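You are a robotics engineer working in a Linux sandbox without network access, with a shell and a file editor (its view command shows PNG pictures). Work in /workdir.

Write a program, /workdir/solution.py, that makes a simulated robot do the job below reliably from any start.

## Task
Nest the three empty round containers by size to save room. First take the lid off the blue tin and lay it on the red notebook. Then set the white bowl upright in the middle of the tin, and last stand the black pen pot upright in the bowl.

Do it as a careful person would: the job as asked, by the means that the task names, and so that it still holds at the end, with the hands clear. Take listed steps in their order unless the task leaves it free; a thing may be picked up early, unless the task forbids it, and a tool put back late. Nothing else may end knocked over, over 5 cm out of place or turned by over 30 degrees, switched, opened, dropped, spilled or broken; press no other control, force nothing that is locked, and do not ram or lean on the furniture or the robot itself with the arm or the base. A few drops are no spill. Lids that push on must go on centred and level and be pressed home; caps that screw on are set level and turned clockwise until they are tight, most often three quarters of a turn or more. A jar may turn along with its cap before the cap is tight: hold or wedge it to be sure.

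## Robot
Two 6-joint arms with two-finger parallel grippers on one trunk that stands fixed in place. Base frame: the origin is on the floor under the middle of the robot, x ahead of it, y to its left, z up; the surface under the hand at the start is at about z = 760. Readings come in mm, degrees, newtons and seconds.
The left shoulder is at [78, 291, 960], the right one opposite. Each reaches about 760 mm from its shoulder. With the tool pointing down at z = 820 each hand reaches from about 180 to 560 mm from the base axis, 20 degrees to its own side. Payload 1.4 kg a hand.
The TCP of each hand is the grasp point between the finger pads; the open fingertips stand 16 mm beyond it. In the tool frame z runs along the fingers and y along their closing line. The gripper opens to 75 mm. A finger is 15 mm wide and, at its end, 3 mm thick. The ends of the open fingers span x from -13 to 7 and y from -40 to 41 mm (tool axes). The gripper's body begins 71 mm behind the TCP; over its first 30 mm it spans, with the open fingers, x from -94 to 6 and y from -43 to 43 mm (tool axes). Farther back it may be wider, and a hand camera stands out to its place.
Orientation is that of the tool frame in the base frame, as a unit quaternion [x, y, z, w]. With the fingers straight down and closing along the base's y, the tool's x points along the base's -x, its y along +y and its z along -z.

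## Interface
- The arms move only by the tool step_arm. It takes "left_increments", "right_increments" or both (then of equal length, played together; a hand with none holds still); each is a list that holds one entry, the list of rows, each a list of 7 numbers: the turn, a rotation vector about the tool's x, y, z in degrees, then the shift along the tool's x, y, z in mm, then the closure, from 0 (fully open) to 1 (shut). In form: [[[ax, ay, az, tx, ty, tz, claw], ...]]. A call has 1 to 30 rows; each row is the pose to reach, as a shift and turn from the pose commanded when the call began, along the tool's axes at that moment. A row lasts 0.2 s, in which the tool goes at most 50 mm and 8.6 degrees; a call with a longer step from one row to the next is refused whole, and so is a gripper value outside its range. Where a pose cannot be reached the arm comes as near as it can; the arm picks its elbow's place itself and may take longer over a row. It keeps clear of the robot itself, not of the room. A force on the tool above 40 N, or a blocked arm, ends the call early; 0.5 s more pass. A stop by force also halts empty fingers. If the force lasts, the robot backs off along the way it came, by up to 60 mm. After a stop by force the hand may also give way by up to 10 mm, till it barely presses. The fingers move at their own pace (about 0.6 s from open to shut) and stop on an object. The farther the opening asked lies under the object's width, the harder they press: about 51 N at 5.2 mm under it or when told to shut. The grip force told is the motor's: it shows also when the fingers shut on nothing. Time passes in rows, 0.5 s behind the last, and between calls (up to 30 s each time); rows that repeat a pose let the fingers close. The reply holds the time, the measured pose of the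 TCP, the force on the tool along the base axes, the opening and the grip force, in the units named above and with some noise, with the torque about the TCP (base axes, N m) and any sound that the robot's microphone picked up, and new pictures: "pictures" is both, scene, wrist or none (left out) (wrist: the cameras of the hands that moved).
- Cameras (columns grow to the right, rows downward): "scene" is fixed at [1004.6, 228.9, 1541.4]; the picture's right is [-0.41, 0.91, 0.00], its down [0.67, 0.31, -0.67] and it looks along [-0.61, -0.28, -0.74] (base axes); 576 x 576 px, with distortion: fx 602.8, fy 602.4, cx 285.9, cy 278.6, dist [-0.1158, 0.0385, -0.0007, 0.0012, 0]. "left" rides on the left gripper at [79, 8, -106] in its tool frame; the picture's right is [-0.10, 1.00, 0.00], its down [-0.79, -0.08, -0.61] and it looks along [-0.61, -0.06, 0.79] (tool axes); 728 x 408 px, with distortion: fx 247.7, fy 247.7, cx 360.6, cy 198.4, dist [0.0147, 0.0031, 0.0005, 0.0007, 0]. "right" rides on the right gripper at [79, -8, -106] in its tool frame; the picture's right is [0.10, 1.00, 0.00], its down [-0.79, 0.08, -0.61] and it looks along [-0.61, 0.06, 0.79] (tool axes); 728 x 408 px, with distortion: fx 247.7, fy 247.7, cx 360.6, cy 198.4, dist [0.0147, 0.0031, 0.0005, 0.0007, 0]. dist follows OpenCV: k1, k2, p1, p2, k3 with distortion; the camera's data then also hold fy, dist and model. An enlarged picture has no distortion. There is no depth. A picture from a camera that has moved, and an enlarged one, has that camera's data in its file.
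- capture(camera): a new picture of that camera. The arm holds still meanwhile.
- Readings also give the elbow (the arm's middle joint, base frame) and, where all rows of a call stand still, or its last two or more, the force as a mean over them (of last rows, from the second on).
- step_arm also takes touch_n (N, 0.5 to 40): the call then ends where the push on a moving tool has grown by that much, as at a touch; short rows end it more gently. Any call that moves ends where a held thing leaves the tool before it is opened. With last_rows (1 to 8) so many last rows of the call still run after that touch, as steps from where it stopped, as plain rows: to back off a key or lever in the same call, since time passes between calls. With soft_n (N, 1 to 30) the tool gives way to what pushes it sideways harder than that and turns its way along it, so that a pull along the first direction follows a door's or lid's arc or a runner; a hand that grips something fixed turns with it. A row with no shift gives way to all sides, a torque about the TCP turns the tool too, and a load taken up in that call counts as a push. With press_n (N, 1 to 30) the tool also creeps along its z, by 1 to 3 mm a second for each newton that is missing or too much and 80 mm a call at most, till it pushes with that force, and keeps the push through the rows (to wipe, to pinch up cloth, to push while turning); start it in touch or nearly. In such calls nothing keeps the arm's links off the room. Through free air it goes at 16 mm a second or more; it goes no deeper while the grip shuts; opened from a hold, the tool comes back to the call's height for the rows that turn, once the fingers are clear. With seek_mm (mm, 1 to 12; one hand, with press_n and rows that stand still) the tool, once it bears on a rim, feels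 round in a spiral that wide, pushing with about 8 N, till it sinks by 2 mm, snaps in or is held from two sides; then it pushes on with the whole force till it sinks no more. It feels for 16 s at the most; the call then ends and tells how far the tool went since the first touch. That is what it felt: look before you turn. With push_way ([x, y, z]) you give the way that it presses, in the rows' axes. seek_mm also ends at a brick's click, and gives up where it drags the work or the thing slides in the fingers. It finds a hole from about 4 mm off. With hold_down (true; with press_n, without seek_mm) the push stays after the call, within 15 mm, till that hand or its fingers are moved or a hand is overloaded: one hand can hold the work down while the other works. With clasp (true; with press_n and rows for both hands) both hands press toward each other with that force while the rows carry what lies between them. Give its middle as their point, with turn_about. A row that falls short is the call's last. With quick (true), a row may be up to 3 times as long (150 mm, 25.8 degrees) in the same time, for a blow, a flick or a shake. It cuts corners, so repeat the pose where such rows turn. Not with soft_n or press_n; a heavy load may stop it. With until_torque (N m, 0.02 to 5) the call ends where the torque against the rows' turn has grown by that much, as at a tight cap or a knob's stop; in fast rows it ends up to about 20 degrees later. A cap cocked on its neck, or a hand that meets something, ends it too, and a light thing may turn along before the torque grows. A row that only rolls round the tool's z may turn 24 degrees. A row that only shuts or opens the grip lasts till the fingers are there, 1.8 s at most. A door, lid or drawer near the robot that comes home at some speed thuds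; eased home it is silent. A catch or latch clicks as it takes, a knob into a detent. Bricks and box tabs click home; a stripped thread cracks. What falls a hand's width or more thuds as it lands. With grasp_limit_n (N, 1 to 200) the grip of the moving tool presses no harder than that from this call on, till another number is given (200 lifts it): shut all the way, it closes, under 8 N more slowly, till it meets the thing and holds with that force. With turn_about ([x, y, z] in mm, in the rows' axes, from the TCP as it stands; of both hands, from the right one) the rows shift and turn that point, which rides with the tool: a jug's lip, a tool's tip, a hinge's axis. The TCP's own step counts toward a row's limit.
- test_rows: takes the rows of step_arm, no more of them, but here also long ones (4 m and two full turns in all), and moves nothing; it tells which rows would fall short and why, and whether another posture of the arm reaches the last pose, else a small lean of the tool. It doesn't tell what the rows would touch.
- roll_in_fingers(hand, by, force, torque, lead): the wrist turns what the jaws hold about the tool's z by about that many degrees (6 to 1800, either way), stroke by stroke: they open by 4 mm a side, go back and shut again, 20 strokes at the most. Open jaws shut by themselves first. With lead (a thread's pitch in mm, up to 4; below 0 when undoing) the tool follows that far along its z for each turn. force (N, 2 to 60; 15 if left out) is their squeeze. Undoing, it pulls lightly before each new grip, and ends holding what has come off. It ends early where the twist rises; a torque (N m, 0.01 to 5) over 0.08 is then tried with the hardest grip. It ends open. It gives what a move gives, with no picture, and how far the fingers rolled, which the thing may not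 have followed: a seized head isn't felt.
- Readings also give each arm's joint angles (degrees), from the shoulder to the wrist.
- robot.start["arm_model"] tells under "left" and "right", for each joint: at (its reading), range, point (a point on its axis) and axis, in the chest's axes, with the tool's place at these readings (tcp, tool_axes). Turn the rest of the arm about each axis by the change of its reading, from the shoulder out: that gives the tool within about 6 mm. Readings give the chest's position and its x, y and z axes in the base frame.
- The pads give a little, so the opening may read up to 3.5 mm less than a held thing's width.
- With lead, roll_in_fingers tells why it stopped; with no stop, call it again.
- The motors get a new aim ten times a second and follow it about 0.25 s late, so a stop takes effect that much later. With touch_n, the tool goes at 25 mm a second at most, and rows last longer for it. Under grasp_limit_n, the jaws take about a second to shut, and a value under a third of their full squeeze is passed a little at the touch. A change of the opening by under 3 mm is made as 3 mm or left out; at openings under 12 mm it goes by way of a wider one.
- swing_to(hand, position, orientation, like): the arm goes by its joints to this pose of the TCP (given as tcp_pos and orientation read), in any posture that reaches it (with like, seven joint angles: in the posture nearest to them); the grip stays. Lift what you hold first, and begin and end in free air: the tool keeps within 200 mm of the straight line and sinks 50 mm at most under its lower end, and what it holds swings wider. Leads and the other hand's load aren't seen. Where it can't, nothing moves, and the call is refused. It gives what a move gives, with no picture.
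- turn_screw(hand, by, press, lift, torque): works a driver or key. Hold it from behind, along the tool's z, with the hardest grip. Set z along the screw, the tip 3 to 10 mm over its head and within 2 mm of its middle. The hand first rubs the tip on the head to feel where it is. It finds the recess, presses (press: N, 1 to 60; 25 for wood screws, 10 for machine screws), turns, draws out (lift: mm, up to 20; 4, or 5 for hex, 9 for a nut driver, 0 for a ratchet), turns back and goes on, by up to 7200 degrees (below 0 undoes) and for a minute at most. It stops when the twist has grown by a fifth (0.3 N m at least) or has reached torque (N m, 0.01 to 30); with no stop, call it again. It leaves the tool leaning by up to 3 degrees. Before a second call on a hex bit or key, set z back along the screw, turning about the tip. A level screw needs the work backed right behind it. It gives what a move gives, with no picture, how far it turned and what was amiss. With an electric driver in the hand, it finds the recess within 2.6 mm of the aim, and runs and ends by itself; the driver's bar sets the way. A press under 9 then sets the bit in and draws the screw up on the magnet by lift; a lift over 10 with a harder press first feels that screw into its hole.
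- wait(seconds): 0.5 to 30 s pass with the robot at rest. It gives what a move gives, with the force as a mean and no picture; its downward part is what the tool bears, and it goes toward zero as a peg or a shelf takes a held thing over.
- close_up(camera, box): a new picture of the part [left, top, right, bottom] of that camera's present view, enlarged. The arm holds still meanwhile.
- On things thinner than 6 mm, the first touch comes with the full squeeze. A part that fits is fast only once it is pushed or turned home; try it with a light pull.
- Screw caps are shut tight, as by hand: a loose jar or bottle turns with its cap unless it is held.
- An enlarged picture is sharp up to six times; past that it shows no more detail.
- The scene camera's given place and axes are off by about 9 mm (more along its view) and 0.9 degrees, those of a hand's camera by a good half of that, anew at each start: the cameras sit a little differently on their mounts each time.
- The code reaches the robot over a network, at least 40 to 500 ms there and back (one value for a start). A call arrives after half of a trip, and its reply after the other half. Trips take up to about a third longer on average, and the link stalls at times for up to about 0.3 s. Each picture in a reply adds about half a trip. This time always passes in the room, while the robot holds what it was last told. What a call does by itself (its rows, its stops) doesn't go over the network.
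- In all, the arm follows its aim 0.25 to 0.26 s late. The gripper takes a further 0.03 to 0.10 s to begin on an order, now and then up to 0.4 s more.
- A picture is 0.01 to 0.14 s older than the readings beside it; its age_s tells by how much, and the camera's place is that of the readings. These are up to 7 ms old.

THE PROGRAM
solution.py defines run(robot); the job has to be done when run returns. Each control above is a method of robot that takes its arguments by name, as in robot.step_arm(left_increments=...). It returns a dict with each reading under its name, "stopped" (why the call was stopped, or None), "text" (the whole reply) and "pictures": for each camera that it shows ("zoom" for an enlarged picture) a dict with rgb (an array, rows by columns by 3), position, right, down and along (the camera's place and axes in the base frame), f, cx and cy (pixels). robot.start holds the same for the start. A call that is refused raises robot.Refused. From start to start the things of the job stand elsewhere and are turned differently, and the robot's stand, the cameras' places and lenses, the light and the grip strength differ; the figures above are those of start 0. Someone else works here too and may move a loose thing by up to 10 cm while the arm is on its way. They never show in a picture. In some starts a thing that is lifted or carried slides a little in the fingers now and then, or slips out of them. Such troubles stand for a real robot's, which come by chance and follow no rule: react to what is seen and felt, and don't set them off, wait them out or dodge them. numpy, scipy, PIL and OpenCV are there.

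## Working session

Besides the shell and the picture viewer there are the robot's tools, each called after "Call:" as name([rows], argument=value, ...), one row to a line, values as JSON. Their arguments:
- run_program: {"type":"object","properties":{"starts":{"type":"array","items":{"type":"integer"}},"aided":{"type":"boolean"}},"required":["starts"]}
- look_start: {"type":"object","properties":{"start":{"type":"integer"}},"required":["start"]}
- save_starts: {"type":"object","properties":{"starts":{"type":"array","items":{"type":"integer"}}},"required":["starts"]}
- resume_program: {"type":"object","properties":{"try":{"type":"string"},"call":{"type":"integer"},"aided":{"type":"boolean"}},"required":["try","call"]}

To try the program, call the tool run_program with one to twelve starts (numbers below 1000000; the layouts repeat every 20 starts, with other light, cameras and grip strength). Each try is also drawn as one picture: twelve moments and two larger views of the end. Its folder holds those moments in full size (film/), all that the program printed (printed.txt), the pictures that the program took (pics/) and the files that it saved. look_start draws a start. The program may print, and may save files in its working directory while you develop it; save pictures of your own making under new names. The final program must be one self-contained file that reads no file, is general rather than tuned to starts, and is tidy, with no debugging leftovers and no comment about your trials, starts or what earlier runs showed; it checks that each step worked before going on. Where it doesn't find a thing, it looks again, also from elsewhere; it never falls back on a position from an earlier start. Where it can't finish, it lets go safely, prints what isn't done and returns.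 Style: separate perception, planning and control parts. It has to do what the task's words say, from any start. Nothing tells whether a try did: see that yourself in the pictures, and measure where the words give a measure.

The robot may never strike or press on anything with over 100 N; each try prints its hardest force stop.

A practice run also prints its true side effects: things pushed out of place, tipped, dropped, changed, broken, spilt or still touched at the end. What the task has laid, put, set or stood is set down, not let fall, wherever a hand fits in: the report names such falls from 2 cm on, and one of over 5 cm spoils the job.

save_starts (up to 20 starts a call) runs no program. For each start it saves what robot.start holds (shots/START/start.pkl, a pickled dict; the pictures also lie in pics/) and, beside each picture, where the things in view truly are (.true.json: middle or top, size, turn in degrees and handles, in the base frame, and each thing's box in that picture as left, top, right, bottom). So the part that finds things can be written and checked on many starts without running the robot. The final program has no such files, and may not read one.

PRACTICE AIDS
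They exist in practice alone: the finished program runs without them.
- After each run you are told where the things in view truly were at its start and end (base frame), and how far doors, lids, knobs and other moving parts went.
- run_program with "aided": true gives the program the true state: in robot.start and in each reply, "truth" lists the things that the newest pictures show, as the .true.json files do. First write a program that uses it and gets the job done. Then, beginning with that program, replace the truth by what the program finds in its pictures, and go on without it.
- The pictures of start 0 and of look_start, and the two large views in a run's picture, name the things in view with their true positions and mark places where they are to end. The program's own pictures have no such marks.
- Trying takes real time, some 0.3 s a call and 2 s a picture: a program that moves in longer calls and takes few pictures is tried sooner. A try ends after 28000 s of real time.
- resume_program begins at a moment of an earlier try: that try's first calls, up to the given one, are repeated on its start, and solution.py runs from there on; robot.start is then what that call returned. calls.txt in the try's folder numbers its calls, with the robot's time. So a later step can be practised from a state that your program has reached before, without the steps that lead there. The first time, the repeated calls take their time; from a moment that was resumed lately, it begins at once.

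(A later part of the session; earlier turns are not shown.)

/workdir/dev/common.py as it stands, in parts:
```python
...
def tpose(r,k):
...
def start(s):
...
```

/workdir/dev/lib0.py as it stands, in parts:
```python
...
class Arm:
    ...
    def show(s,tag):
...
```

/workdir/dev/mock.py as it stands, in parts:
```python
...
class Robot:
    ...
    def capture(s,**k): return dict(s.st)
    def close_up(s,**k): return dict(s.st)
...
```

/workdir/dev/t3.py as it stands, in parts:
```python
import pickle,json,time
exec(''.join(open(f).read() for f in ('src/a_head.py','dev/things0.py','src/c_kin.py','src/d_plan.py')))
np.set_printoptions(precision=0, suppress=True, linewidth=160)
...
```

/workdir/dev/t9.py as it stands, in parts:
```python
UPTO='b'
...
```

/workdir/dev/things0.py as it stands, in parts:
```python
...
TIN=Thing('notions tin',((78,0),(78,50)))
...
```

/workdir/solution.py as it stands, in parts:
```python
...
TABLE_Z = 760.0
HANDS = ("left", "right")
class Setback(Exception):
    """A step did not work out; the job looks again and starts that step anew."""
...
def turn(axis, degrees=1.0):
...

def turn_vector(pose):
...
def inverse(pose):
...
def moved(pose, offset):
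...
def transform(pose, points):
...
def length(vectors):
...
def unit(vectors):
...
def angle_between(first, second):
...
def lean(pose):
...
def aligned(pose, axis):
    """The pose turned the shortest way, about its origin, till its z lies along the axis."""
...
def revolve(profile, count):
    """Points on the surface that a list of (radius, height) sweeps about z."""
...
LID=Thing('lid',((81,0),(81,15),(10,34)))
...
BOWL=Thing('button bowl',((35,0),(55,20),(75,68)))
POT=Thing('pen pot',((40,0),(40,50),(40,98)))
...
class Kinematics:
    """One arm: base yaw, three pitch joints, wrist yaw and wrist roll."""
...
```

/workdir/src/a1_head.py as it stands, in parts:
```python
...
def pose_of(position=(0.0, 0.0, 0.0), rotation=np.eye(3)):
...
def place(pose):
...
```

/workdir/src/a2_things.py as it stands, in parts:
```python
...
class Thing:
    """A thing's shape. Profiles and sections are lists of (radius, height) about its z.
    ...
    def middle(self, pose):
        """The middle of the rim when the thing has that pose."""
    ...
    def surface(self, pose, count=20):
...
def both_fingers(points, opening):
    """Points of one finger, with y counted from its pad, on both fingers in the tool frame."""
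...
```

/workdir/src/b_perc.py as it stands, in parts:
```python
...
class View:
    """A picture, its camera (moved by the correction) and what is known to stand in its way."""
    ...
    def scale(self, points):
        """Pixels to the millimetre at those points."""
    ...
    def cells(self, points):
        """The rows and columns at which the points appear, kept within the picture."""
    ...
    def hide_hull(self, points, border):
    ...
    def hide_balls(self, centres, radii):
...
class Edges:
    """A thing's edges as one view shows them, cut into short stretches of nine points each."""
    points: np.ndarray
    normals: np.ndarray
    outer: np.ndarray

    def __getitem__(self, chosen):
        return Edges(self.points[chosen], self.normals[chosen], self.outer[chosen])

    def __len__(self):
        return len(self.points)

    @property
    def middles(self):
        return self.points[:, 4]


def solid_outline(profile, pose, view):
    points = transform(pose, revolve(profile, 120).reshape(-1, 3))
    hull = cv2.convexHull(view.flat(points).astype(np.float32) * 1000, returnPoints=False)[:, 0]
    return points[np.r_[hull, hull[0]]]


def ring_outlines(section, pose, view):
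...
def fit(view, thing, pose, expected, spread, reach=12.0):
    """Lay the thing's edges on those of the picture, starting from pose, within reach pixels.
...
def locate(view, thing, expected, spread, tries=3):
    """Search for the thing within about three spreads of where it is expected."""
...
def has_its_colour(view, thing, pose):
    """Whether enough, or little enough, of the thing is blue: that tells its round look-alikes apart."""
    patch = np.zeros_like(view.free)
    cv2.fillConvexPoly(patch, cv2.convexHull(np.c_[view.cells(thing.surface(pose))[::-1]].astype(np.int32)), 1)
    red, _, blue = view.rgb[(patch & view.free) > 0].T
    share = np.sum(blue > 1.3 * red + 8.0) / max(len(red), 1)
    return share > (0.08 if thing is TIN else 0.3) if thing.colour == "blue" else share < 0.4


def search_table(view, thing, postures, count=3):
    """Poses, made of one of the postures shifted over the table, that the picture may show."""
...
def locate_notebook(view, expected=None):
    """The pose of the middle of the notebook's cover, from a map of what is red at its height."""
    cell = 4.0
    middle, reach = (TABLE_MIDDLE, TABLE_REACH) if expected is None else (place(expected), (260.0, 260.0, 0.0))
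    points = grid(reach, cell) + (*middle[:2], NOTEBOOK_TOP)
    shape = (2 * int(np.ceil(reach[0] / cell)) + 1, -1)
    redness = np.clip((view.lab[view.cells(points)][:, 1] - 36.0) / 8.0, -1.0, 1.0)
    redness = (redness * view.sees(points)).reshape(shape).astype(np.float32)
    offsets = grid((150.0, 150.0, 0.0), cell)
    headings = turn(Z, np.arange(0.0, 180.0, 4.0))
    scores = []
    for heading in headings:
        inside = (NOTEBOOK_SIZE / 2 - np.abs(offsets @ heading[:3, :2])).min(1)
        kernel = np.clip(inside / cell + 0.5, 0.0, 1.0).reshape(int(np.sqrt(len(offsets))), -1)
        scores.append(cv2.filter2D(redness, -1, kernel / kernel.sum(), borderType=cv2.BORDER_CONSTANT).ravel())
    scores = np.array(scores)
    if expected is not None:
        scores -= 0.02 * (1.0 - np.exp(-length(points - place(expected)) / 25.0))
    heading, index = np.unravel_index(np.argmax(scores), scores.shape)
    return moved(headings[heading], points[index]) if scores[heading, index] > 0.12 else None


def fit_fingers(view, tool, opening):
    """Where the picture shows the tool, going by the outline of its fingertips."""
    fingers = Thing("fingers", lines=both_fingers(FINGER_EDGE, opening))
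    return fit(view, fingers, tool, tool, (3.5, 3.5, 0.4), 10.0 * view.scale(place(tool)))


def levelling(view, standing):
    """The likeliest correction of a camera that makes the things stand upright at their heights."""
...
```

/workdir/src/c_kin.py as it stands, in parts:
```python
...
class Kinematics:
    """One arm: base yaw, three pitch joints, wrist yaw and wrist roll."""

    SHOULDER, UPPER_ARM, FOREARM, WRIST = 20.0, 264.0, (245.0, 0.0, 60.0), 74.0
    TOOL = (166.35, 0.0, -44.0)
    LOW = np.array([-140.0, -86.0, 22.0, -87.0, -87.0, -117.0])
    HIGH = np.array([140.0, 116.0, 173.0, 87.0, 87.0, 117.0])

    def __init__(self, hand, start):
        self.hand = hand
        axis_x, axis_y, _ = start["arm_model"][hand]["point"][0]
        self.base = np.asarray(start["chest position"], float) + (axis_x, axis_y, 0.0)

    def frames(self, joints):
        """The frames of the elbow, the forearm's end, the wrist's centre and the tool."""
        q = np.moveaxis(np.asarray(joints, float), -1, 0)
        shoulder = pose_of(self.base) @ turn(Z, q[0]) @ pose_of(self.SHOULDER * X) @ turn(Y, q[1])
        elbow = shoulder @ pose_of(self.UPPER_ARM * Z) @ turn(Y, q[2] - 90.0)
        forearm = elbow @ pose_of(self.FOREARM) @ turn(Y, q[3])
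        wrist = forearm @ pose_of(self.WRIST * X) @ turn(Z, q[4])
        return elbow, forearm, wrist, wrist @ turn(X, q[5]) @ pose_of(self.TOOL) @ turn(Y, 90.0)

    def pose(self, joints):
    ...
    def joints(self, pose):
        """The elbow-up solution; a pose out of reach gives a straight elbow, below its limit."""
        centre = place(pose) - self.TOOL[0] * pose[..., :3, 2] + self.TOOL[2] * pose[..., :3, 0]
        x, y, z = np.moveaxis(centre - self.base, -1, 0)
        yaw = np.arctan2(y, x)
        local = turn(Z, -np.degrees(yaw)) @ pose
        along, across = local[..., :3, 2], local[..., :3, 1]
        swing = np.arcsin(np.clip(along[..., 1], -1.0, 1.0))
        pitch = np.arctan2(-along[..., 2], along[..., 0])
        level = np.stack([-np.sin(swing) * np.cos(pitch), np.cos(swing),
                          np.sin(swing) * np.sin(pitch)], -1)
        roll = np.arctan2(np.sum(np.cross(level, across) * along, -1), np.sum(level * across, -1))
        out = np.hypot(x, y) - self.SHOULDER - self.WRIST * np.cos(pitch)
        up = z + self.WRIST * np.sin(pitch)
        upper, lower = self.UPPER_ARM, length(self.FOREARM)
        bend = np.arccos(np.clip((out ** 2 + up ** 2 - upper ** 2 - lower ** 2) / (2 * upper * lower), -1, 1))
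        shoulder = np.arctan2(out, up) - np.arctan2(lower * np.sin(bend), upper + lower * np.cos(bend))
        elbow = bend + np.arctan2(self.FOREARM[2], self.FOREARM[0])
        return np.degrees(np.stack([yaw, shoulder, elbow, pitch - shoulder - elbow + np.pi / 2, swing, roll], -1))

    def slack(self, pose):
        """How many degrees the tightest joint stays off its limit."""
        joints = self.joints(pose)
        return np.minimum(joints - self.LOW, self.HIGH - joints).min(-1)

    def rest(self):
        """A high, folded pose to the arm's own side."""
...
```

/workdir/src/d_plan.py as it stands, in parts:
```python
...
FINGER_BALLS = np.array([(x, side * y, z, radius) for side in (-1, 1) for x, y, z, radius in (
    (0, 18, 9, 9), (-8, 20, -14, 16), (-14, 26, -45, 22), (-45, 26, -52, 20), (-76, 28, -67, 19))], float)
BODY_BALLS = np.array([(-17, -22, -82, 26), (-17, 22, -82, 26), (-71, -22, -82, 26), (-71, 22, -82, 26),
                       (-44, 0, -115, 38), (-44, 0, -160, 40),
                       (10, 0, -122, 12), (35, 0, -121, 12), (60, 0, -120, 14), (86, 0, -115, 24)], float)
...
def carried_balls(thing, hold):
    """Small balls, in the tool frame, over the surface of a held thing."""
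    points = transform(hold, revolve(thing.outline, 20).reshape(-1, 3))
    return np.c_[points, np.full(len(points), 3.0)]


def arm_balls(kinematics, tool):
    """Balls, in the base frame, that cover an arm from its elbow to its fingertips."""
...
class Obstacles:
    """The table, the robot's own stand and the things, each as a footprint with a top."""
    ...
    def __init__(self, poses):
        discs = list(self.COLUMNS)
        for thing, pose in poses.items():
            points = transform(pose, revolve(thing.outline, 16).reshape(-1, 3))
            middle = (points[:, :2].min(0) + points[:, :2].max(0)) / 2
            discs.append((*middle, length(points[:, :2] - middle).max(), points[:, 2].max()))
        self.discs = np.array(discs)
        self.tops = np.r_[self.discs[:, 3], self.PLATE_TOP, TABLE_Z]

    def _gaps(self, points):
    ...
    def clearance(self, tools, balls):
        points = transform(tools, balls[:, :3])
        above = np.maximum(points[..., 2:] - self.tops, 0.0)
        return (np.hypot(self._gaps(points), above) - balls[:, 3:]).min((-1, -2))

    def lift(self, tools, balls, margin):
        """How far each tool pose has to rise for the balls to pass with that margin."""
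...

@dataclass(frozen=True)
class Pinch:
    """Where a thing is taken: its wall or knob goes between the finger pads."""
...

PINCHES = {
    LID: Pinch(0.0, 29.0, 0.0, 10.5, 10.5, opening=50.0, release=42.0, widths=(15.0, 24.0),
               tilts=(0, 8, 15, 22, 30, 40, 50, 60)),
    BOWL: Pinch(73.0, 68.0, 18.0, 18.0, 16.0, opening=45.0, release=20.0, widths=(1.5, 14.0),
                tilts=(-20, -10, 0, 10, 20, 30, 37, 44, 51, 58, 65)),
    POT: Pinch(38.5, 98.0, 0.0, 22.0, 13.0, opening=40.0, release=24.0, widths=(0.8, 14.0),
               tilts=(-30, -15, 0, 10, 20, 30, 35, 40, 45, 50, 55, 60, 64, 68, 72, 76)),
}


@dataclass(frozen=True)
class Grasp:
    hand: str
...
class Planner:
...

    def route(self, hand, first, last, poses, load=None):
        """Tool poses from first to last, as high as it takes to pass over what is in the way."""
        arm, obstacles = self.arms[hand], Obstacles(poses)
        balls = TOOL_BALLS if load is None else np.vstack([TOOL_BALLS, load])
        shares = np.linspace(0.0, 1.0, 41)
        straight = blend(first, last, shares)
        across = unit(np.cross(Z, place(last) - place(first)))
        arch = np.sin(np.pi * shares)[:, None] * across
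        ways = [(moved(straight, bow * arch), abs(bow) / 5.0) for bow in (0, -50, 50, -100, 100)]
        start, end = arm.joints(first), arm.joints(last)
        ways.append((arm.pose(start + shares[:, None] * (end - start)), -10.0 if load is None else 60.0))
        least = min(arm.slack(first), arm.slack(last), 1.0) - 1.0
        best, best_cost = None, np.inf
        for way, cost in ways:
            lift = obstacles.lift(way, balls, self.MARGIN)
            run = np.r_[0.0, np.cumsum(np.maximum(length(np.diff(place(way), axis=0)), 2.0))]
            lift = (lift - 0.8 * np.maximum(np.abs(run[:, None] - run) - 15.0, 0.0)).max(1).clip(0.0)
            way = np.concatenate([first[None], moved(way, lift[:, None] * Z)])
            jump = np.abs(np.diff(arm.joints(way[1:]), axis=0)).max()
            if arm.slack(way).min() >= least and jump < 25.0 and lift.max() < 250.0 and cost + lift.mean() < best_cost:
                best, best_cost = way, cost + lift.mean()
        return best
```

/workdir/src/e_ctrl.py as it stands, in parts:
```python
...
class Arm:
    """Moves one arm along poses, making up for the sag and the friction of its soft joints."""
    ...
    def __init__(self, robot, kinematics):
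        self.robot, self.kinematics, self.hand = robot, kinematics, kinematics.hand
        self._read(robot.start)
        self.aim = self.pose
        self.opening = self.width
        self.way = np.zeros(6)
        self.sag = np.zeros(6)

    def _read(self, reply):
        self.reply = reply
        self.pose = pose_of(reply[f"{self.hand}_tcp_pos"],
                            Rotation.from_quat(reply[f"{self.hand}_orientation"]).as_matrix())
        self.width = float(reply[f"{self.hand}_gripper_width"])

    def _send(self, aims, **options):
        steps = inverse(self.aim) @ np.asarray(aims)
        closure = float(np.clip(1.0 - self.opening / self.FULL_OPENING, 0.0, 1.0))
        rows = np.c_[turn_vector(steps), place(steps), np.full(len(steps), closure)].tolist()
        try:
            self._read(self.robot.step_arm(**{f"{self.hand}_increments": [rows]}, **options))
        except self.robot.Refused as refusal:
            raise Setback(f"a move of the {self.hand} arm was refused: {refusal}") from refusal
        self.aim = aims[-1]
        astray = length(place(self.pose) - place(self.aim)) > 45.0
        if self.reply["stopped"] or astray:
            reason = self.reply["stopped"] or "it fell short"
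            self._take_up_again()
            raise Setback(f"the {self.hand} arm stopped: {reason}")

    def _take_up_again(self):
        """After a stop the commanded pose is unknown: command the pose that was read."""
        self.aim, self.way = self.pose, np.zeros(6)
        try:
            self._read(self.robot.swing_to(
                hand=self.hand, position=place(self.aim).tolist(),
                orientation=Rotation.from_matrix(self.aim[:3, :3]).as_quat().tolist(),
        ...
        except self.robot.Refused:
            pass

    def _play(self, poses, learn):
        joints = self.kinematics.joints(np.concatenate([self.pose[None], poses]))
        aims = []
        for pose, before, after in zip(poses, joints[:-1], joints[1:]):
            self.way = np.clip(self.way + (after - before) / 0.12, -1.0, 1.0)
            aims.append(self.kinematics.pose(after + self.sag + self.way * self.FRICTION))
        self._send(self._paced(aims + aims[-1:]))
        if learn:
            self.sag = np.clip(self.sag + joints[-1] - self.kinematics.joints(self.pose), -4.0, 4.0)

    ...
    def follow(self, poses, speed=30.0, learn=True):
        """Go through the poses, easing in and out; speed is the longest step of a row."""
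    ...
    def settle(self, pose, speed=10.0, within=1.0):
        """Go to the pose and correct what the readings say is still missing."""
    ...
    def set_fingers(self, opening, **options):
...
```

```bash
cd /workdir; python3 - <<'E'
s=open('src/b_perc.py').read()
s=s.replace('''    red, _, blue = view.rgb[(patch & view.free) > 0].T
    share = np.sum(blue > 1.3 * red + 8.0) / max(len(red), 1)
    return share > (0.08 if thing is TIN else 0.3) if thing.colour == "blue" else share < 0.4
''','''    blue = view.lab[(patch & view.free) > 0][:, 2] < -21.0
    share = blue.sum() / max(len(blue), 1)
    return share > (0.08 if thing is TIN else 0.25) if thing.colour == "blue" else share < 0.4
''')
s=s.replace('''    redness = np.clip((view.lab[view.cells(points)][:, 1] - 36.0) / 8.0, -1.0, 1.0)
''','''    redness = np.clip((view.lab[view.cells(points)][:, 1] - np.median(view.lab[..., 1]) - 17.0) / 5.0, -1.0, 1.0)
''')
s=s.replace('''    fingers = Thing("fingers", lines=both_fingers(FINGER_EDGE, opening))
    return fit(view, fingers, tool, tool, (3.5, 3.5, 0.4), 10.0 * view.scale(place(tool)))
''','''    fingers = Thing("fingers", ((opening / 2, 0.0),), lines=both_fingers(FINGER_EDGE, opening))
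    return locate(view, fingers, tool, (5.0, 5.0, 0.4))
''')
open('src/b_perc.py','w').write(s)

s=open('src/c_kin.py').read()
s=s.replace('''    """One arm: base yaw, three pitch joints, wrist yaw and wrist roll."""
''','''    """One arm: base yaw, three pitch joints, wrist yaw and wrist roll.

    error is what the readings miss, as far as it is known: six joint angles and a shift.
    """
''')
s=s.replace('''    HIGH = np.array([140.0, 116.0, 173.0, 87.0, 87.0, 117.0])
''','''    HIGH = np.array([140.0, 116.0, 173.0, 87.0, 87.0, 117.0])
    DOUBT = np.diag([0.6, 0.9, 0.9, 2.0, 2.0, 1.5, 7.0, 7.0, 3.0]) ** 2
''')
s=s.replace('''(axis_x, axis_y, 0.0)

''','''(axis_x, axis_y, 0.0)
        self.error = np.zeros(9)

''')
s=s.replace('''np.asarray(joints, float), -1, 0)
        shoulder = pose_of(self.base) @''','''np.asarray(joints, float) + self.error[:6], -1, 0)
        shoulder = pose_of(self.base + self.error[6:]) @''')
s=s.replace("np.moveaxis(centre - self.base, -1, 0)","np.moveaxis(centre - self.base - self.error[6:], -1, 0)")
s=s.replace('''        return np.degrees(np.stack([yaw, shoulder, elbow, pitch - shoulder - elbow + np.pi / 2, swing, roll], -1))
''','''        angles = np.stack([yaw, shoulder, elbow, pitch - shoulder - elbow + np.pi / 2, swing, roll], -1)
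        return np.degrees(angles) - self.error[:6]
''')
s=s.replace('''        joints = self.joints(pose)
        return np.minimum(joints - self.LOW, self.HIGH - joints).min(-1)
''','''        joints = self.joints(pose)
        stretch = joints[..., 2] + self.error[2] - self.LOW[2]
        return np.minimum(np.minimum(joints - self.LOW, self.HIGH - joints).min(-1), stretch)
''')
s+='''
    def learn(self, joints, thing, relative, pose):
        """Change the error so that a thing, posed so relative to the tool, gets its known pose."""
        def miss(error):
            self.error = error
            here = self.pose(joints) @ relative
            return np.r_[thing.middle(here) - thing.middle(pose), np.degrees(here[:3, 2] - pose[:3, 2])]

        error = self.error
        for _ in range(2):
            missing = miss(error)
            slopes = np.stack([10 * (miss(error + 0.1 * step) - missing) for step in np.eye(9)], -1)
            noise = np.diag(np.repeat([0.3, 0.5], 3) ** 2)
            error = error - self.DOUBT @ slopes.T @ np.linalg.solve(slopes @ self.DOUBT @ slopes.T + noise, missing)
        self.error = error
'''
open('src/c_kin.py','w').write(s)
E
python3 dev/t9.py | cut -c60-
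```

```text
539, 353]    nb [ -9. -12.] 0 [-1.5  3.1 -3.2] 0.95 1.3 [-1.3 -0.5  4.1] 1.00 1.6 1.4
102, 287]    nb [32. -2.] 0 [-3.7  0.3  9.1] 1.00 1.4 [ 1.  -1.2 -1.1] 1.00 1.6 1.4
301, 45]     nb [-13. -12.] -3 [ 6.2 -2.6 -8.6] 0.96 1.2 [ 0.1 -1.6 -3.9] 1.00 1.8 1.5
99, 370]     nb [-11.  -5.] -2 [2.6 1.7 1.7] 1.00 1.2 [-4.8 -0.7  4.2] 1.00 1.0 1.5
82, 441]     nb [1. 9.] -1 [-0.   5.8 -0.9] 1.00 1.5 [-4.4 -2.7  5. ] 1.00 2.0 1.6
3, 593]      nb [-5.  8.] -1 [-0.1 -0.1  0.1] 0.95 1.2 [-0.8  2.8  3.1] 0.91 1.3 1.4
54, 319]     nb [18. -3.] -2 [ 1.3 -0.7 -1.4] 1.00 1.4 [-2.7 -4.6 10.1] 1.00 1.2 1.6
81, 394]     nb [-6. -6.] -1 [ 2.9 -3.7  2.1] 1.00 1.4 [4.9 1.1 1.2] 0.91 0.8 1.3
272, 258]    nb [25.  2.] -1 [-0.4  1.3  4.7] 1.00 1.3 [-6.8 -2.7  4.3] 1.00 1.4 1.2
93, 41]      nb [-20. -32.] 0 [2.7 1.2 0. ] 1.00 1.3 [-4.6  2.2  6. ] 0.95 1.3 1.5
157, 385]    nb [-14. -26.] -1 [ 7.5  0.2 -1.4] 0.95 1.1 [-4.7  1.8 -0.1] 0.95 1.2 1.6
627, 442]    nb [ 13. -36.] -1 [ 0.8 -1.1  2.2] 1.00 1.4 [-6.4  1.8  0.5] 1.00 1.7 1.5
254, 678]    nb [-35. -12.] -2 [ 4.3  1.9 -0.9] 1.00 1.4 [0.8 0.7 5.9] 1.00 1.2 1.2
8, 228]      nb [14. 12.] 0 [-2.9  3.7 -4.6] 1.00 1.3 [-2.1  8.   4.5] 1.00 1.1 1.3
42, 450]     nb [-15.  -5.] 3 [ 6.3 -3.  -6. ] 1.00 1.4 [-0.4 -1.4 -2.4] 0.95 1.6 1.5
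102, 641]    nb [-13.  -8.] -3 [ 7.2 -4.8 -4.5] 0.91 1.2 [10.   4.7 -7.5] 1.00 1.2 1.6
91, 391]     nb [-6. 22.] 1 [-1.3  2.8  2. ] 1.00 1.2 [ 2.7 -2.6 -6.1] 1.00 1.3 1.4
90, 244]     nb [-13. -10.] 0 [-0.7 -2.7 -2. ] 1.00 1.3 [ 1.1  1.8 -0.6] 1.00 1.6 1.5
72, 832]     nb [-5. -5.] -0 [-3.3 -1.4  1.7] 0.95 1.2 [-2.1 -0.5 -4.3] 1.00 1.3 1.5
222, 741]    nb [-2. 13.] 0 [ 3.4  2.8 -4.7] 0.91 1.2 [ 5.9 -3.1  1.8] 1.00 1.5 1.4
```

```bash
cd /workdir; python3 - <<'E'
s=open('src/d_plan.py').read()
head=s[:s.index('@dataclass(frozen=True)\nclass Grasp')]
head=head.replace('''    points = transform(hold, revolve(thing.outline, 20).reshape(-1, 3))
''','''    points = thing.surface(hold)
''')
head=head.replace("points = transform(pose, revolve(thing.outline, 16).reshape(-1, 3))","points = thing.surface(pose)")
head=head.replace('''        points = transform(tools, balls[:, :3])
        room = (balls[:, 3:] + margin) ** 2 - self._gaps(points) ** 2
''','''        points = transform(tools, balls[:, :3])
        margins = np.r_[np.full(len(self.discs), margin), margin / 3, margin]
        room = (balls[:, 3:] + margins) ** 2 - self._gaps(points) ** 2
''')
a=head.index('PINCHES = {');head=head[:a]+'''PINCHES = {
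    LID: Pinch(0.0, 30.5, 0.0, 10.0, 10.0, opening=50.0, release=42.0, widths=(15.0, 24.0),
               tilts=(0, 8, 15, 22, 30, 40, 50, 60)),
    BOWL: Pinch(73.0, 67.0, 10.0, 15.0, 14.0, opening=45.0, release=22.0, widths=(1.0, 14.0),
                tilts=(-20, -10, 0, 10, 20, 30, 37, 44, 51, 58, 65)),
    POT: Pinch(39.5, 96.5, 0.0, 20.0, 14.0, opening=40.0, release=26.0, widths=(0.0, 14.0),
               tilts=(-30, -15, 0, 10, 20, 30, 35, 40, 45, 50, 55, 60, 64, 68, 72, 76)),
}
SEATS = {LID: NOTEBOOK, BOWL: TIN, POT: BOWL}


'''
body='''def goal_of(thing, poses):
    """Where the thing belongs, given where its seat is."""
    seat = poses[SEATS[thing]]
    if thing is LID:
        return pose_of(np.maximum(place(seat), (Obstacles.PLATE_FRONT + 102.0, -np.inf, NOTEBOOK_TOP)))
    return pose_of(place(seat @ pose_of((TIN_FLOOR if thing is BOWL else BOWL_FLOOR) * Z)))


def is_in_place(thing, poses):
    offset = place(poses[thing]) - place(goal_of(thing, poses))
    return length(offset[:2]) < (30.0 if thing is LID else 9.0) and abs(offset[2]) < 7.0 and lean(poses[thing]) < 6.0


def without(poses, *things):
    return {thing: pose for thing, pose in poses.items() if thing not in things}


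def apart_from(poses, pose):
    """The things other than those that stand at that pose, or under it."""
    return {thing: other for thing, other in poses.items() if length((place(other) - place(pose))[:2]) > 45.0}


def standing_off(tool, up, back):
    return moved(tool, up * Z - back * tool[..., :3, 2])


@dataclass(frozen=True)
class Grasp:
    hand: str
    tool: np.ndarray
    cost: float


class Planner:
    """Chooses hands, grasps and ways from the poses of the things."""

    HEADINGS = turn(Z, np.arange(0.0, 360.0, 7.5))
    LOOK, NEAR = (50.0, 75.0), (36.0, 4.0)
    MARGIN = 22.0

    def __init__(self, start):
        self.arms = {hand: Kinematics(hand, start) for hand in HANDS}
        self.eye = np.asarray(start["pictures"]["scene"]["position"], float)

    def _strain(self, hand, tools, stations, pose, poses):
        """The cost of working on a thing at that pose from these tool poses; infinite where it can't be done."""
        arm = self.arms[hand]
        slack = arm.slack(np.stack([tools] + [standing_off(tools, *station) for station in stations])).min(0)
        clear = np.minimum(Obstacles(apart_from(poses, pose)).clearance(tools, FINGER_BALLS),
                           Obstacles(poses).clearance(tools, BODY_BALLS))
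        joints = arm.joints(tools)
        cost = (6.0 * np.exp(-np.maximum(slack, 0.0) / 6.0) + 6.0 * np.exp(-np.maximum(clear, 0.0) / 10.0)
                + (joints[..., 4] / 70.0) ** 2 + 0.3 * (joints[..., 5] / 100.0) ** 2)
        return np.where((slack > 0.5) & (clear > 3.0), cost, np.inf)

    def _hidden(self, hand, tools, points):
        """The share of the points that the arm would hide from the scene camera."""
        centres, radii = arm_balls(self.arms[hand], tools)
        offsets = centres - self.eye
        along = offsets @ unit(points - self.eye).T
        return (np.sum(offsets ** 2, -1)[..., None] - along ** 2 < radii[:, None] ** 2).any(-2).mean(-1)

    def _setting_down(self, hand, thing, tool, goal, poses):
        """The tool's poses with the thing at the goal, one for each heading, and their costs."""
        tools, others = goal @ self.HEADINGS @ tool, without(poses, thing)
        entry = Obstacles(others).lift(goal, carried_balls(thing, np.eye(4)), self.MARGIN)
        cost = self._strain(hand, tools, [(max(entry, 45.0), 0.0)], goal, others)
        rim = transform(goal, revolve([max(thing.wall)], 16)[:, 0])
        return tools, cost + 5.0 * self._hidden(hand, tools, rim) ** 2

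    def grasps(self, thing, poses, goal):
        """Grasps that also serve for setting the thing down at the goal, the best first."""
        pinch, found = PINCHES[thing], []
        for hand, arm in self.arms.items():
            for side in (-1, 1) if pinch.radius else (1,):
                for tilt in pinch.tilts:
                    tool = pinch.tool(side, tilt)
                    picks = poses[thing] @ self.HEADINGS @ tool
                    picking = self._strain(hand, picks, [(45.0, 0.0), self.LOOK], poses[thing], poses)
                    if not np.isfinite(picking).any():
                        continue
                    spots, setting = self._setting_down(hand, thing, tool, goal, poses)
                    travel = arm.joints(picks)[:, None, 3:] - arm.joints(spots)[None, :, 3:]
                    cost = picking + (setting + (length(travel) / 100.0) ** 2).min(1)
                    best = int(np.argmin(cost))
                    if np.isfinite(cost[best]):
                        found.append(Grasp(hand, self.HEADINGS[best] @ tool, cost[best] + (tilt / 30.0) ** 2))
        return sorted(found, key=lambda grasp: grasp.cost)

    def carry(self, hand, thing, hold, tool, goal, poses):
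        """The way that takes a held thing from that tool pose to over the goal, or None."""
        arm = self.arms[hand]
        spots, cost = self._setting_down(hand, thing, inverse(hold), goal, poses)
        cost = cost + (length((arm.joints(spots) - arm.joints(tool))[:, 3:]) / 100.0) ** 2
        for index in np.argsort(cost)[:min(6, np.isfinite(cost).sum())]:
            way = self.route(hand, tool, spots[index], without(poses, thing), carried_balls(thing, hold))
            if way is not None:
                return way
        return None

''' + s[s.index('    def route('):]
open('src/d_plan.py','w').write(head+body)

s=open('src/e_ctrl.py').read()
s=s.replace('''        self.robot, self.kinematics, self.hand = robot, kinematics, kinematics.hand
        self._read(robot.start)
        self.aim = self.pose
''','''        self.robot, self.kinematics, self.hand = robot, kinematics, kinematics.hand
        self.nominal = Kinematics(self.hand, robot.start)
        self._read(robot.start)
        self.aim = self.reading
''')
s=s.replace('''    def _read(self, reply):
        self.reply = reply
        self.pose = pose_of(reply[f"{self.hand}_tcp_pos"],
                            Rotation.from_quat(reply[f"{self.hand}_orientation"]).as_matrix())
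''','''    @property
    def pose(self):
        """Where the tool truly is, as far as that is known."""
        return self.kinematics.pose(self.joints)

    def _read(self, reply):
        self.reply = reply
        self.reading = pose_of(reply[f"{self.hand}_tcp_pos"],
                               Rotation.from_quat(reply[f"{self.hand}_orientation"]).as_matrix())
        self.joints = self.nominal.joints(self.reading)
''')
s=s.replace("astray = length(place(self.pose) - place(self.aim))","astray = length(place(self.reading) - place(self.aim))")
s=s.replace("self.aim, self.way = self.pose, np.zeros(6)","self.aim, self.way = self.nominal.pose(self.joints + self.sag), np.zeros(6)")
s=s.replace('''        joints = self.kinematics.joints(np.concatenate([self.pose[None], poses]))
        aims = []
        for pose, before, after in zip(poses, joints[:-1], joints[1:]):''','''        joints = np.vstack([self.joints, self.kinematics.joints(poses)])
        aims = []
        for before, after in zip(joints[:-1], joints[1:]):''')
s=s.replace("aims.append(self.kinematics.pose(after","aims.append(self.nominal.pose(after")
s=s.replace("self.sag + joints[-1] - self.kinematics.joints(self.pose)","self.sag + joints[-1] - self.joints")
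s+='''
    def learn(self, thing, seen, known):
        """Take in that a thing which appeared at seen, going by the arm's pose, is at known."""
        self.kinematics.learn(self.joints, thing, inverse(self.pose) @ seen, known)
'''
open('src/e_ctrl.py','w').write(s)
E
cat > src/f_job.py <<'E'


class Eyes:
    """Takes the pictures and keeps track of where the things are."""

    STANDING, LOOSE = (8.0, 1.5, 0.5), (9.0, 9.0, 4.0)
    PALM = np.array([(x, y, z) for x in (7.0, -94.0) for y in (-50.0, 50.0) for z in (-65.0, -100.0)])

    def __init__(self, robot, arms):
        self.robot, self.arms = robot, arms
        self.poses, self.mounts = {}, {}
        self.correction = None
        for arm in arms.values():
            self._calibrate(arm, robot.start["pictures"][arm.hand])

    def _calibrate(self, arm, picture):
        """Learn from the fingertips how the hand's camera sits on its mount."""
        sighting = fit_fingers(View(picture), arm.reading, arm.width)
        if sighting.support > 0.8:
            self.mounts[arm.hand] = inverse(arm.reading) @ sighting.pose

    def wrist(self, arm):
        picture = self.robot.capture(camera=arm.hand)["pictures"][arm.hand]
        if arm.hand not in self.mounts and arm.width > 35.0:
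            self._calibrate(arm, picture)
        view = View(picture, arm.pose @ inverse(arm.reading @ self.mounts.get(arm.hand, np.eye(4))))
        for part in (*both_fingers(np.vstack([FINGER_EDGE, FINGER_BASE]), arm.width), self.PALM):
            view.hide_hull(transform(arm.pose, part), 7)
        view.things = self.poses
        return view

    def scene(self, around=None):
        """The scene camera's view, enlarged around the points if there are any."""
        correction = np.eye(4) if self.correction is None else self.correction
        if around is None:
            picture = self.robot.capture(camera="scene")["pictures"]["scene"]
        else:
            box = View(self.robot.start["pictures"]["scene"], correction).box(around, 30.0)
            picture = self.robot.close_up(camera="scene", box=box)["pictures"]["zoom"]
        view = View(picture, correction)
        for arm in self.arms.values():
            view.hide_balls(*arm_balls(arm.kinematics, arm.pose))
        view.things = self.poses
        return view

    def lid_is_seated(self):
        return (LID in self.poses and TIN in self.poses
                and length(place(self.poses[LID]) - place(self.poses[TIN]) - LID_SEAT * Z) < 5.0)

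    def looks(self, thing):
        return SEATED_LID if thing is LID and self.lid_is_seated() else thing

    def _note(self, shape, pose, view):
        """Keep the pose; what is all but upright on the table is taken to be exactly so."""
        floor = TABLE_Z + (LID_SEAT if shape is SEATED_LID else 0.0)
        if self.correction is not None and abs(place(pose)[2] - floor) < 5.0 and lean(pose) < 3.0:
            sight = shape.middle(pose) - view.origin
            pose = pose_of(view.origin + sight * (floor + shape.rim - view.origin[2]) / sight[2] - shape.rim * Z)
        if shape is SEATED_LID:
            self.poses[TIN] = pose @ pose_of(-LID_SEAT * Z)
        self.poses[LID if shape is SEATED_LID else shape] = pose

    def track(self, thing, view=None):
        """Whether the scene camera shows the thing about where it was; its pose is brought up to date."""
        if thing is NOTEBOOK:
            pose = locate_notebook(self.scene(), self.poses[thing])
            self.poses[thing] = self.poses[thing] if pose is None else pose
            return pose is not None
        shape, pose = self.looks(thing), self.poses[thing]
        view = view or self.scene(shape.surface(pose))
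        sighting = locate(view, shape, pose, self.STANDING)
        if sighting:
            self._note(shape, sighting.pose, view)
        return bool(sighting)

    def check(self, shape, guess):
        """Whether an enlarged picture shows that shape near the guess."""
        view = self.scene(shape.surface(guess))
        sighting = locate(view, shape, guess, self.LOOSE if self.correction is not None else (13.0, 13.0, 1.0))
        found = bool(sighting) and has_its_colour(view, shape, sighting.pose)
        if found:
            self._note(shape, sighting.pose, view)
        return found

    def search(self, thing, view):
        """Whether the thing is found anywhere on the table that the view shows."""
        if thing is NOTEBOOK:
            pose = locate_notebook(view)
            if pose is not None:
                self.poses[thing] = pose
            return pose is not None
        forms = [(thing, [pose_of(TABLE_Z * Z)])]
        if thing is LID:
            forms = [(SEATED_LID, [pose_of((TABLE_Z + LID_SEAT) * Z)])] * (TIN not in self.poses) + forms
        for shape, postures in forms:
            if any(self.check(shape, guess) for guess in search_table(view, shape, postures)):
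                return True
        return False

    def survey(self):
        """Look for every thing, first where it was; returns those that the scene camera doesn't show."""
        overview, missing = None, []
        for thing in (LID, TIN, BOWL, POT, NOTEBOOK):
            if thing is TIN and LID not in missing and self.lid_is_seated():
                continue
            if thing in self.poses and (self.track(thing) if thing is NOTEBOOK
                                        else self.check(self.looks(thing), self.poses[thing])):
                continue
            if thing is NOTEBOOK and self.correction is None and len(self.poses) > 1:
                self._level(overview)
                overview = None
            overview = overview or self.scene()
            if not self.search(thing, overview):
                missing.append(thing)
        return missing

    def _level(self, view):
        """Correct the scene camera's pose by the things that stand on the table."""
        shapes = {self.looks(thing): pose for thing, pose in without(self.poses, TIN).items()}
        heights = {shape: TABLE_Z + (LID_SEAT if shape is SEATED_LID else 0.0) for shape in shapes}
        self.correction = levelling(view, [(shape, pose, heights[shape]) for shape, pose in shapes.items()])
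        view = View(self.robot.start["pictures"]["scene"], self.correction)
        for shape, pose in shapes.items():
            self._note(shape, self.correction @ pose, view)


@dataclass
class Load:
    """A thing in a hand; hold is its pose in the tool frame."""
    thing: Thing
    arm: Arm
    hold: np.ndarray
    origin: np.ndarray

    @property
    def pose(self):
        return self.arm.pose @ self.hold

    def upright_at(self, position):
        """The tool's pose that has the thing upright at that position."""
        return pose_of(position, aligned(self.pose, Z)[:3, :3]) @ inverse(self.hold)


class Job:
    """Puts each thing in its place in turn, looking before and after every move that matters."""

    ROUNDS = 16

    def __init__(self, robot):
        self.planner = Planner(robot.start)
        self.arms = {hand: Arm(robot, self.planner.arms[hand]) for hand in HANDS}
        self.eyes = Eyes(robot, self.arms)
        self.poses = self.eyes.poses
        self.load = None

    def run(self):
        for _ in range(self.ROUNDS):
            try:
                if self.load is None:
                    self.clear_hands()
                    self.look_around()
                    undone = [thing for thing in SEATS if not is_in_place(thing, self.poses)]
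                    if not undone:
                        print("Done: the lid lies on the notebook, the bowl stands in the tin, the pen pot in the bowl.")
                        return
                    self.pick_up(undone[0])
                self.set_down()
            except Setback as setback:
                print(f"Setback: {setback}")
                self.recover()

    def clear_hands(self):
        for arm in self.arms.values():
            rest = arm.kinematics.rest()
            if length(place(rest) - place(arm.pose)) > 30.0:
                self.travel(arm, rest)

    def travel(self, arm, tool):
        way = self.planner.route(arm.hand, arm.pose, tool, self.poses)
        if way is None:
            raise Setback(f"the {arm.hand} arm finds no way")
        arm.follow(way, 40.0)

    def look_around(self):
        missing = self.eyes.survey()
        if missing:
            raise Setback(f"the {missing[0].name} is not to be seen")

    def sight(self, arm, thing, spread, within):
        """Find the thing in the hand's camera, and learn from that where the hand truly is."""
        shape, known = self.eyes.looks(thing), self.poses[thing]
        sighting = locate(self.eyes.wrist(arm), shape, known, spread)
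        if not sighting or length(shape.middle(sighting.pose) - shape.middle(known)) > within:
            raise Setback(f"the {thing.name} is not where it was")
        arm.learn(shape, sighting.pose, known)

    def pick_up(self, thing):
        pinch, pose = PINCHES[thing], self.poses[thing]
        grasps = self.planner.grasps(thing, self.poses, goal_of(thing, self.poses))
        if not grasps:
            raise Setback(f"no hand can take the {thing.name} to its place")
        arm, tool = self.arms[grasps[0].hand], pose @ grasps[0].tool
        arm.opening = pinch.opening
        self.travel(arm, standing_off(tool, *Planner.LOOK))
        self.sight(arm, thing, (14.0, 14.0, 3.5), 45.0)
        arm.settle(standing_off(tool, *Planner.NEAR), 20.0, 2.0)
        self.sight(arm, thing, (4.0, 4.0, 1.5), 12.0)
        arm.settle(standing_off(tool, *Planner.NEAR), 10.0, 1.5)
        arm.settle(tool, 8.0, 1.5)
        self.sight(arm, thing, (3.0, 3.0, 1.2), 9.0)
        arm.settle(tool, 5.0, 1.2)
        arm.set_fingers(0.0)
        if not pinch.widths[0] <= arm.width <= pinch.widths[1]:
            raise Setback(f"the fingers missed the {thing.name}")
        self.load = Load(thing, arm, inverse(arm.pose) @ pose, pose)
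        arm.settle(moved(arm.pose, 28.0 * Z), 8.0, 4.0)
        self.watch_load()

    def watch_load(self, seat=None):
        """Measure how the thing sits in the hand and where it is; the seat is looked at along with it."""
        load = self.load
        thing, arm = load.thing, load.arm
        self.poses[thing] = load.pose
        close = locate(self.eyes.wrist(arm), thing, load.pose, (4.0, 4.0, 5.0))
        if close:
            load.hold = inverse(arm.pose) @ close.pose
        around = [thing.surface(load.pose)] + ([seat.surface(self.poses[seat])] if seat in PINCHES or seat is TIN else [])
        view = self.eyes.scene(np.vstack(around))
        far = locate(view, thing, load.pose, (7.0, 7.0, 3.0))
        if far:
            arm.learn(thing, load.pose, far.pose)
        elif not close:
            raise Setback(f"the {thing.name} is not in the hand")
        self.poses[thing] = load.pose
        if seat is not None and not self.eyes.track(seat, view):
            raise Setback(f"the {seat.name} is not where it was")

    def set_down(self):
        load = self.load
        thing, arm, seat = load.thing, load.arm, SEATS[load.thing]
        goal = goal_of(thing, self.poses)
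        way = self.planner.carry(arm.hand, thing, load.hold, arm.pose, goal, self.poses)
        if way is None:
            raise Setback(f"the {thing.name} can't be carried to its place")
        arm.follow(way, 25.0)
        for height in (25.0, 9.0, -4.0):
            self.watch_load(seat)
            before, goal = goal, goal_of(thing, self.poses)
            if length(place(goal) - place(before)) > 20.0:
                raise Setback(f"the {seat.name} has moved")
            arm.settle(load.upright_at((*place(goal)[:2], place(load.pose)[2])), 8.0, 1.5)
            if height > 0:
                arm.settle(load.upright_at(place(goal) + height * Z), 10.0, 1.5)
            else:
                arm.follow(load.upright_at(place(goal) + height * Z), 3.0, learn=False)
        self.watch_load()
        self.let_go()

    def let_go(self):
        load, self.load = self.load, None
        self.poses[load.thing] = load.pose
        load.arm.set_fingers(PINCHES[load.thing].release)
        load.arm.follow(moved(load.arm.pose, 45.0 * Z), 10.0)

    def recover(self):
        if self.load is None:
            for arm in self.arms.values():
                if arm.opening == 0.0:
                    arm.set_fingers(35.0)
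        else:
            raise SystemExit


def run(robot):
    Job(robot).run()
E
cat > dev/harness.py <<'E'


# ---- development harness (not part of the final program) ----
import pickle, time, traceback, zlib
np.set_printoptions(precision=1, suppress=True, linewidth=200)
_LOG=[];_OUT=open('trace.txt','w');_S={'n':0,'truth':{},'t0':time.time(),'clock':0}
_NAMES={'lid':'lid','tin':'notions tin','bowl':'button bowl','pen pot':'pen pot','notebook':'notebook'}
def _p(*a): _OUT.write(f"[{_S['n']} {_S['clock']:.0f}s] "+' '.join(str(x) for x in a)+'\n');_OUT.flush()
_print=print
def print(*a): _p('PRINT',*a);_print(f"[{_S['n']}]",*a)
def _tr(name):
    o=_S['truth'].get(_NAMES.get(name))
    if not o: return ''
    return f"T {np.array(o['centre'])} foot {o['foot_top_z'][0]} tilt {o.get('tilt')}"
class _Robot:
    def __init__(s,r): s.r=r;s.start=r.start;s.Refused=r.Refused;s._t(r.start)
    def _t(s,rep):
        for o in rep.get('truth') or []:
            if 'foot_top_z' in o: _S['truth'][o['name']]=o
        if 'clock' in rep: _S['clock']=rep['clock']
    def __getattr__(s,k):
        f=getattr(s.r,k)
        def g(**kw):
            _S['n']+=1
            try: rep=f(**kw)
            except s.r.Refused as e: _p('REFUSED',k,e);raise
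            s._t(rep)
            if rep.get('stopped'): _p('STOPPED',k,rep['stopped'],'|',rep['text'][-300:].replace('\n',' '))
            if 'sound' in rep.get('text','').lower(): _p('SOUND',[l for l in rep['text'].split('\n') if 'sound' in l.lower()])
            if k in('capture','close_up'): _S['pic']=(_S['n'],kw['camera'],k)
            if k=='step_arm':
                h='left' if 'left_increments' in kw else 'right'
                _LOG.append(('step',_S['n'],kw,{a:b for a,b in rep.items() if a not in('pictures','text')}))
            return rep
        return g
_View=View.__init__
def _vi(self,picture,correction=np.eye(4)):
    _View(self,picture,correction);self.tag=_S.get('pic');self.args=(picture,correction)
View.__init__=_vi
_locate=locate;_seen={}
def locate(view,thing,expected,spread,*a,**k):
    t=time.time();g=_locate(view,thing,expected,spread,*a,**k)
    if thing.name!='fingers':
        pic={a:b for a,b in view.args[0].items() if a!='rgb'};key=id(view.args[0]['rgb']),view.tag
        if key not in _seen: _seen[key]=cv2.imencode('.png',np.ascontiguousarray(view.args[0]['rgb']))[1]
        _LOG.append(('locate',_S['n'],dict(png=_seen[key],pic=pic,corr=view.args[1],free=zlib.compress(view.free.tobytes()),things={t.name:p for t,p in view.things.items()},
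            name='seated' if thing is SEATED_LID else thing.name,expected=expected,spread=spread,res=(g.pose,g.seen,g.support,g.score,bool(g)),truth=dict(_S['truth']),tag=view.tag)))
    _p('  locate',view.tag and view.tag[1],'seated' if thing is SEATED_LID else thing.name,'OK' if g else 'FAIL',place(g.pose),f'lean {lean(g.pose):.1f} d',thing.middle(g.pose)-thing.middle(expected),
       f'dt {angle_between(g.pose[:3,2],expected[:3,2]):.1f} seen {g.seen:.2f} sup {g.support:.2f} sc {g.score:.2f} {time.time()-t:.1f}s',_tr(thing.name))
    return g
def _wrap(cls,name,after=None):
    f=getattr(cls,name)
    def g(self,*a,**k):
        if after is None: _p(name,*[x.name for x in a if isinstance(x,Thing)])
        r=f(self,*a,**k)
        if after: _p(' ',name,after(self,r,*a))
        return r
    setattr(cls,name,g)
for _n in ('pick_up','set_down','let_go','recover','look_around'): _wrap(Job,_n)
_wrap(Arm,'set_fingers',lambda s,r,*a:f'{a} width {s.width}')
_wrap(Arm,'learn',lambda s,r,*a:f'{s.hand} err {s.kinematics.error}')
_wrap(Arm,'settle',lambda s,r,*a:f'{place(s.pose)} miss {place(s.pose)-place(a[0])} {turn_vector(inverse(a[0])@s.pose)} slack {s.kinematics.slack(a[0]):.0f}')
_wrap(Planner,'grasps',lambda s,r,*a:[(g.hand,round(float(g.cost),1),round(float(180-lean(g.tool)))) for g in r[:3]])
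_wrap(Eyes,'survey',lambda s,r,*a:str([t.name for t in r])+' '.join(f'{t.name} {place(p)} {lean(p):.1f};' for t,p in s.poses.items()))
_run=run
def run(robot):
    try: _run(_Robot(robot))
    except BaseException: _p(traceback.format_exc());_print(traceback.format_exc()[-600:])
    finally:
        pickle.dump(_LOG,open('log.pkl','wb'));_print('calls',_S['n'],'clock',_S['clock'],'real',int(time.time()-_S['t0']))
E
cat > dev/build.sh <<'E'
#!/bin/bash
cd /workdir; cat src/[a-f]*.py > solution.py
if [ "$1" != final ]; then cat dev/harness.py >> solution.py; fi
python3 -m py_compile solution.py && wc -l solution.py; rm -rf __pycache__
E
chmod +x dev/build.sh; dev/build.sh; python3 -m pyflakes solution.py 2>&1 | head
cat > dev/t3.py <<'E'
exec(open('dev/common.py').read())
for s in range(20):
    st=start(s);P=Planner(st);poses={k:tpose(st,k) for k in (LID,TIN,BOWL,POT)};poses[NOTEBOOK]=moved(tpose(st,NOTEBOOK),13*Z);out=f'{s:2d}';t0=time.time()
    for k in SEATS:
        goal=goal_of(k,poses);G=P.grasps(k,poses,goal)
        if not G: out+=f' {k.name} NONE';poses[k]=goal;continue
        g=G[0];tool=poses[k]@g.tool;a=P.arms[g.hand]
        w0=P.route(g.hand,a.rest(),standing_off(tool,*P.LOOK),poses)
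        w=P.carry(g.hand,k,inverse(g.tool),moved(tool,28*Z),goal,poses);poses[k]=goal
        if w is None or w0 is None: out+=f' {k.name} NOWAY {w0 is None}';continue
        z=place(w@inverse(g.tool))[:,2]-760;end=moved(w[-1],(place(goal)[2]-760-z[-1])*Z)
        w2=P.route(g.hand,moved(end,45*Z),a.rest(),poses)
        rim=transform(goal, revolve([max(k.wall)], 16)[:, 0])
        out+=f' | {g.hand[0]} c{g.cost:4.1f} t{180-lean(g.tool):2.0f} sl{a.slack(tool):2.0f}/{a.slack(end):2.0f} z{z.max():3.0f}/{z[-1]:3.0f} hid{P._hidden(g.hand,end,rim):.1f}{" NOBACK" if w2 is None else ""}'
    print(out,f'{time.time()-t0:.1f}s')
E
python3 dev/t3.py
```

```text
1303 solution.py
python3.13: No module named pyflakes
 0 | l c 1.0 t22 sl37/51 z 78/ 38 hid0.1 | l c 0.8 t22 sl38/53 z 76/ 75 hid0.1 | r c 6.1 t64 sl20/54 z 94/ 93 hid0.1 0.4s
 1 | r c 1.0 t22 sl50/38 z 78/ 38 hid0.1 | l c 0.9 t22 sl40/41 z 76/ 75 hid0.1 | l c 4.8 t60 sl24/71 z 94/ 93 hid0.2 0.4s
 2 | r c 1.5 t22 sl47/34 z 78/ 38 hid0.2 | l c 3.4 t52 sl28/75 z 76/ 75 hid0.1 | r c 4.1 t55 sl29/55 z 94/ 93 hid0.2 0.3s
 3 | r c 1.0 t15 sl50/30 z 78/ 38 hid0.1 | l c 0.6 t22 sl48/50 z 76/ 75 hid0.1 | r c 2.1 t40 sl35/43 z 94/ 93 hid0.1 0.4s
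 4 | r c 1.0 t22 sl51/44 z 78/ 38 hid0.2 | l c 1.4 t31 sl31/69 z 76/ 75 hid0.1 | r c 2.2 t40 sl31/69 z 94/ 93 hid0.1 0.4s
 5 | r c 1.1 t15 sl49/30 z 78/ 38 hid0.2 | l c 0.5 t14 sl47/43 z 76/ 75 hid0.1 | r c 2.2 t40 sl37/43 z 94/ 93 hid0.2 0.4s
 6 | r c 1.6 t22 sl46/28 z 76/ 38 hid0.2 | l c 0.7 t22 sl42/53 z 76/ 75 hid0.1 | r c 4.0 t55 sl26/52 z 94/ 93 hid0.1 0.4s
 7 | r c 1.1 t15 sl43/35 z 78/ 38 hid0.2 | l c 3.3 t52 sl29/74 z 76/ 75 hid0.1 | r c 3.3 t50 sl33/48 z 94/ 93 hid0.2 0.3s
 8 | r c 1.1 t15 sl45/30 z 78/ 38 hid0.1 | l c 0.7 t22 sl41/52 z 76/ 75 hid0.1 | r c 1.2 t30 sl39/65 z 94/ 93 hid0.1 0.4s
 9 | r c 0.9 t22 sl55/44 z 77/ 38 hid0.1 | r c 0.5 t14 sl45/50 z 76/ 75 hid0.1 | l c 3.9 t55 sl44/36 z 94/ 93 hid0.2 0.4s
10 | r c 0.8 t15 sl51/33 z 77/ 38 hid0.1 | l c 0.5 t14 sl48/45 z 76/ 75 hid0.1 | r c 1.8 t35 sl29/48 z 94/ 93 hid0.1 0.4s
11 | r c 0.9 t15 sl47/42 z 79/ 53 hid0.2 | l c 0.5 t14 sl46/45 z 76/ 75 hid0.1 | r c 2.7 t45 sl29/51 z 94/ 93 hid0.1 0.4s
12 | r c 1.2 t15 sl45/31 z 78/ 38 hid0.1 | l c 1.3 t31 sl38/69 z 77/ 75 hid0.1 | r c 3.8 t55 sl32/41 z 93/ 93 hid0.1 0.4s
13 | r c 0.9 t15 sl44/44 z 78/ 38 hid0.2 | l c 2.5 t45 sl31/70 z 76/ 75 hid0.1 | r c 1.3 t30 sl35/64 z 94/ 93 hid0.2 0.3s
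14 | r c 0.9 t15 sl46/45 z 78/ 38 hid0.2 | l c 0.5 t14 sl52/43 z 76/ 75 hid0.1 | r c 1.2 t30 sl39/64 z 94/ 93 hid0.1 0.3s
15 | r c 0.9 t15 sl46/35 z 77/ 38 hid0.1 | l c 0.5 t14 sl51/41 z 76/ 75 hid0.1 | r c 1.7 t35 sl37/61 z 94/ 93 hid0.2 0.4s
16 | r c 1.1 t15 sl48/30 z 78/ 38 hid0.2 | l c 3.2 t52 sl32/72 z 76/ 75 hid0.1 | r c 1.0 t20 sl41/53 z 94/ 93 hid0.2 0.3s
17 | r c 0.8 t15 sl47/44 z 78/ 38 hid0.2 | l c 2.8 t45 sl26/63 z 76/ 75 hid0.1 | r c 1.3 t30 sl35/64 z 94/ 93 hid0.1 0.3s
18 | r c 1.0 t15 sl43/32 z 77/ 38 hid0.1 | l c 2.0 t38 sl28/63 z 76/ 75 hid0.1 | r c 5.6 t64 sl22/36 z 94/ 93 hid0.1 0.3s
19 | l c 0.8 t15 sl57/40 z 76/ 38 hid0.2 | l c 0.3 t14 sl57/49 z 77/ 75 hid0.1 | l c 1.6 t30 sl33/44 z 94/ 93 hid0.2 0.3s
```

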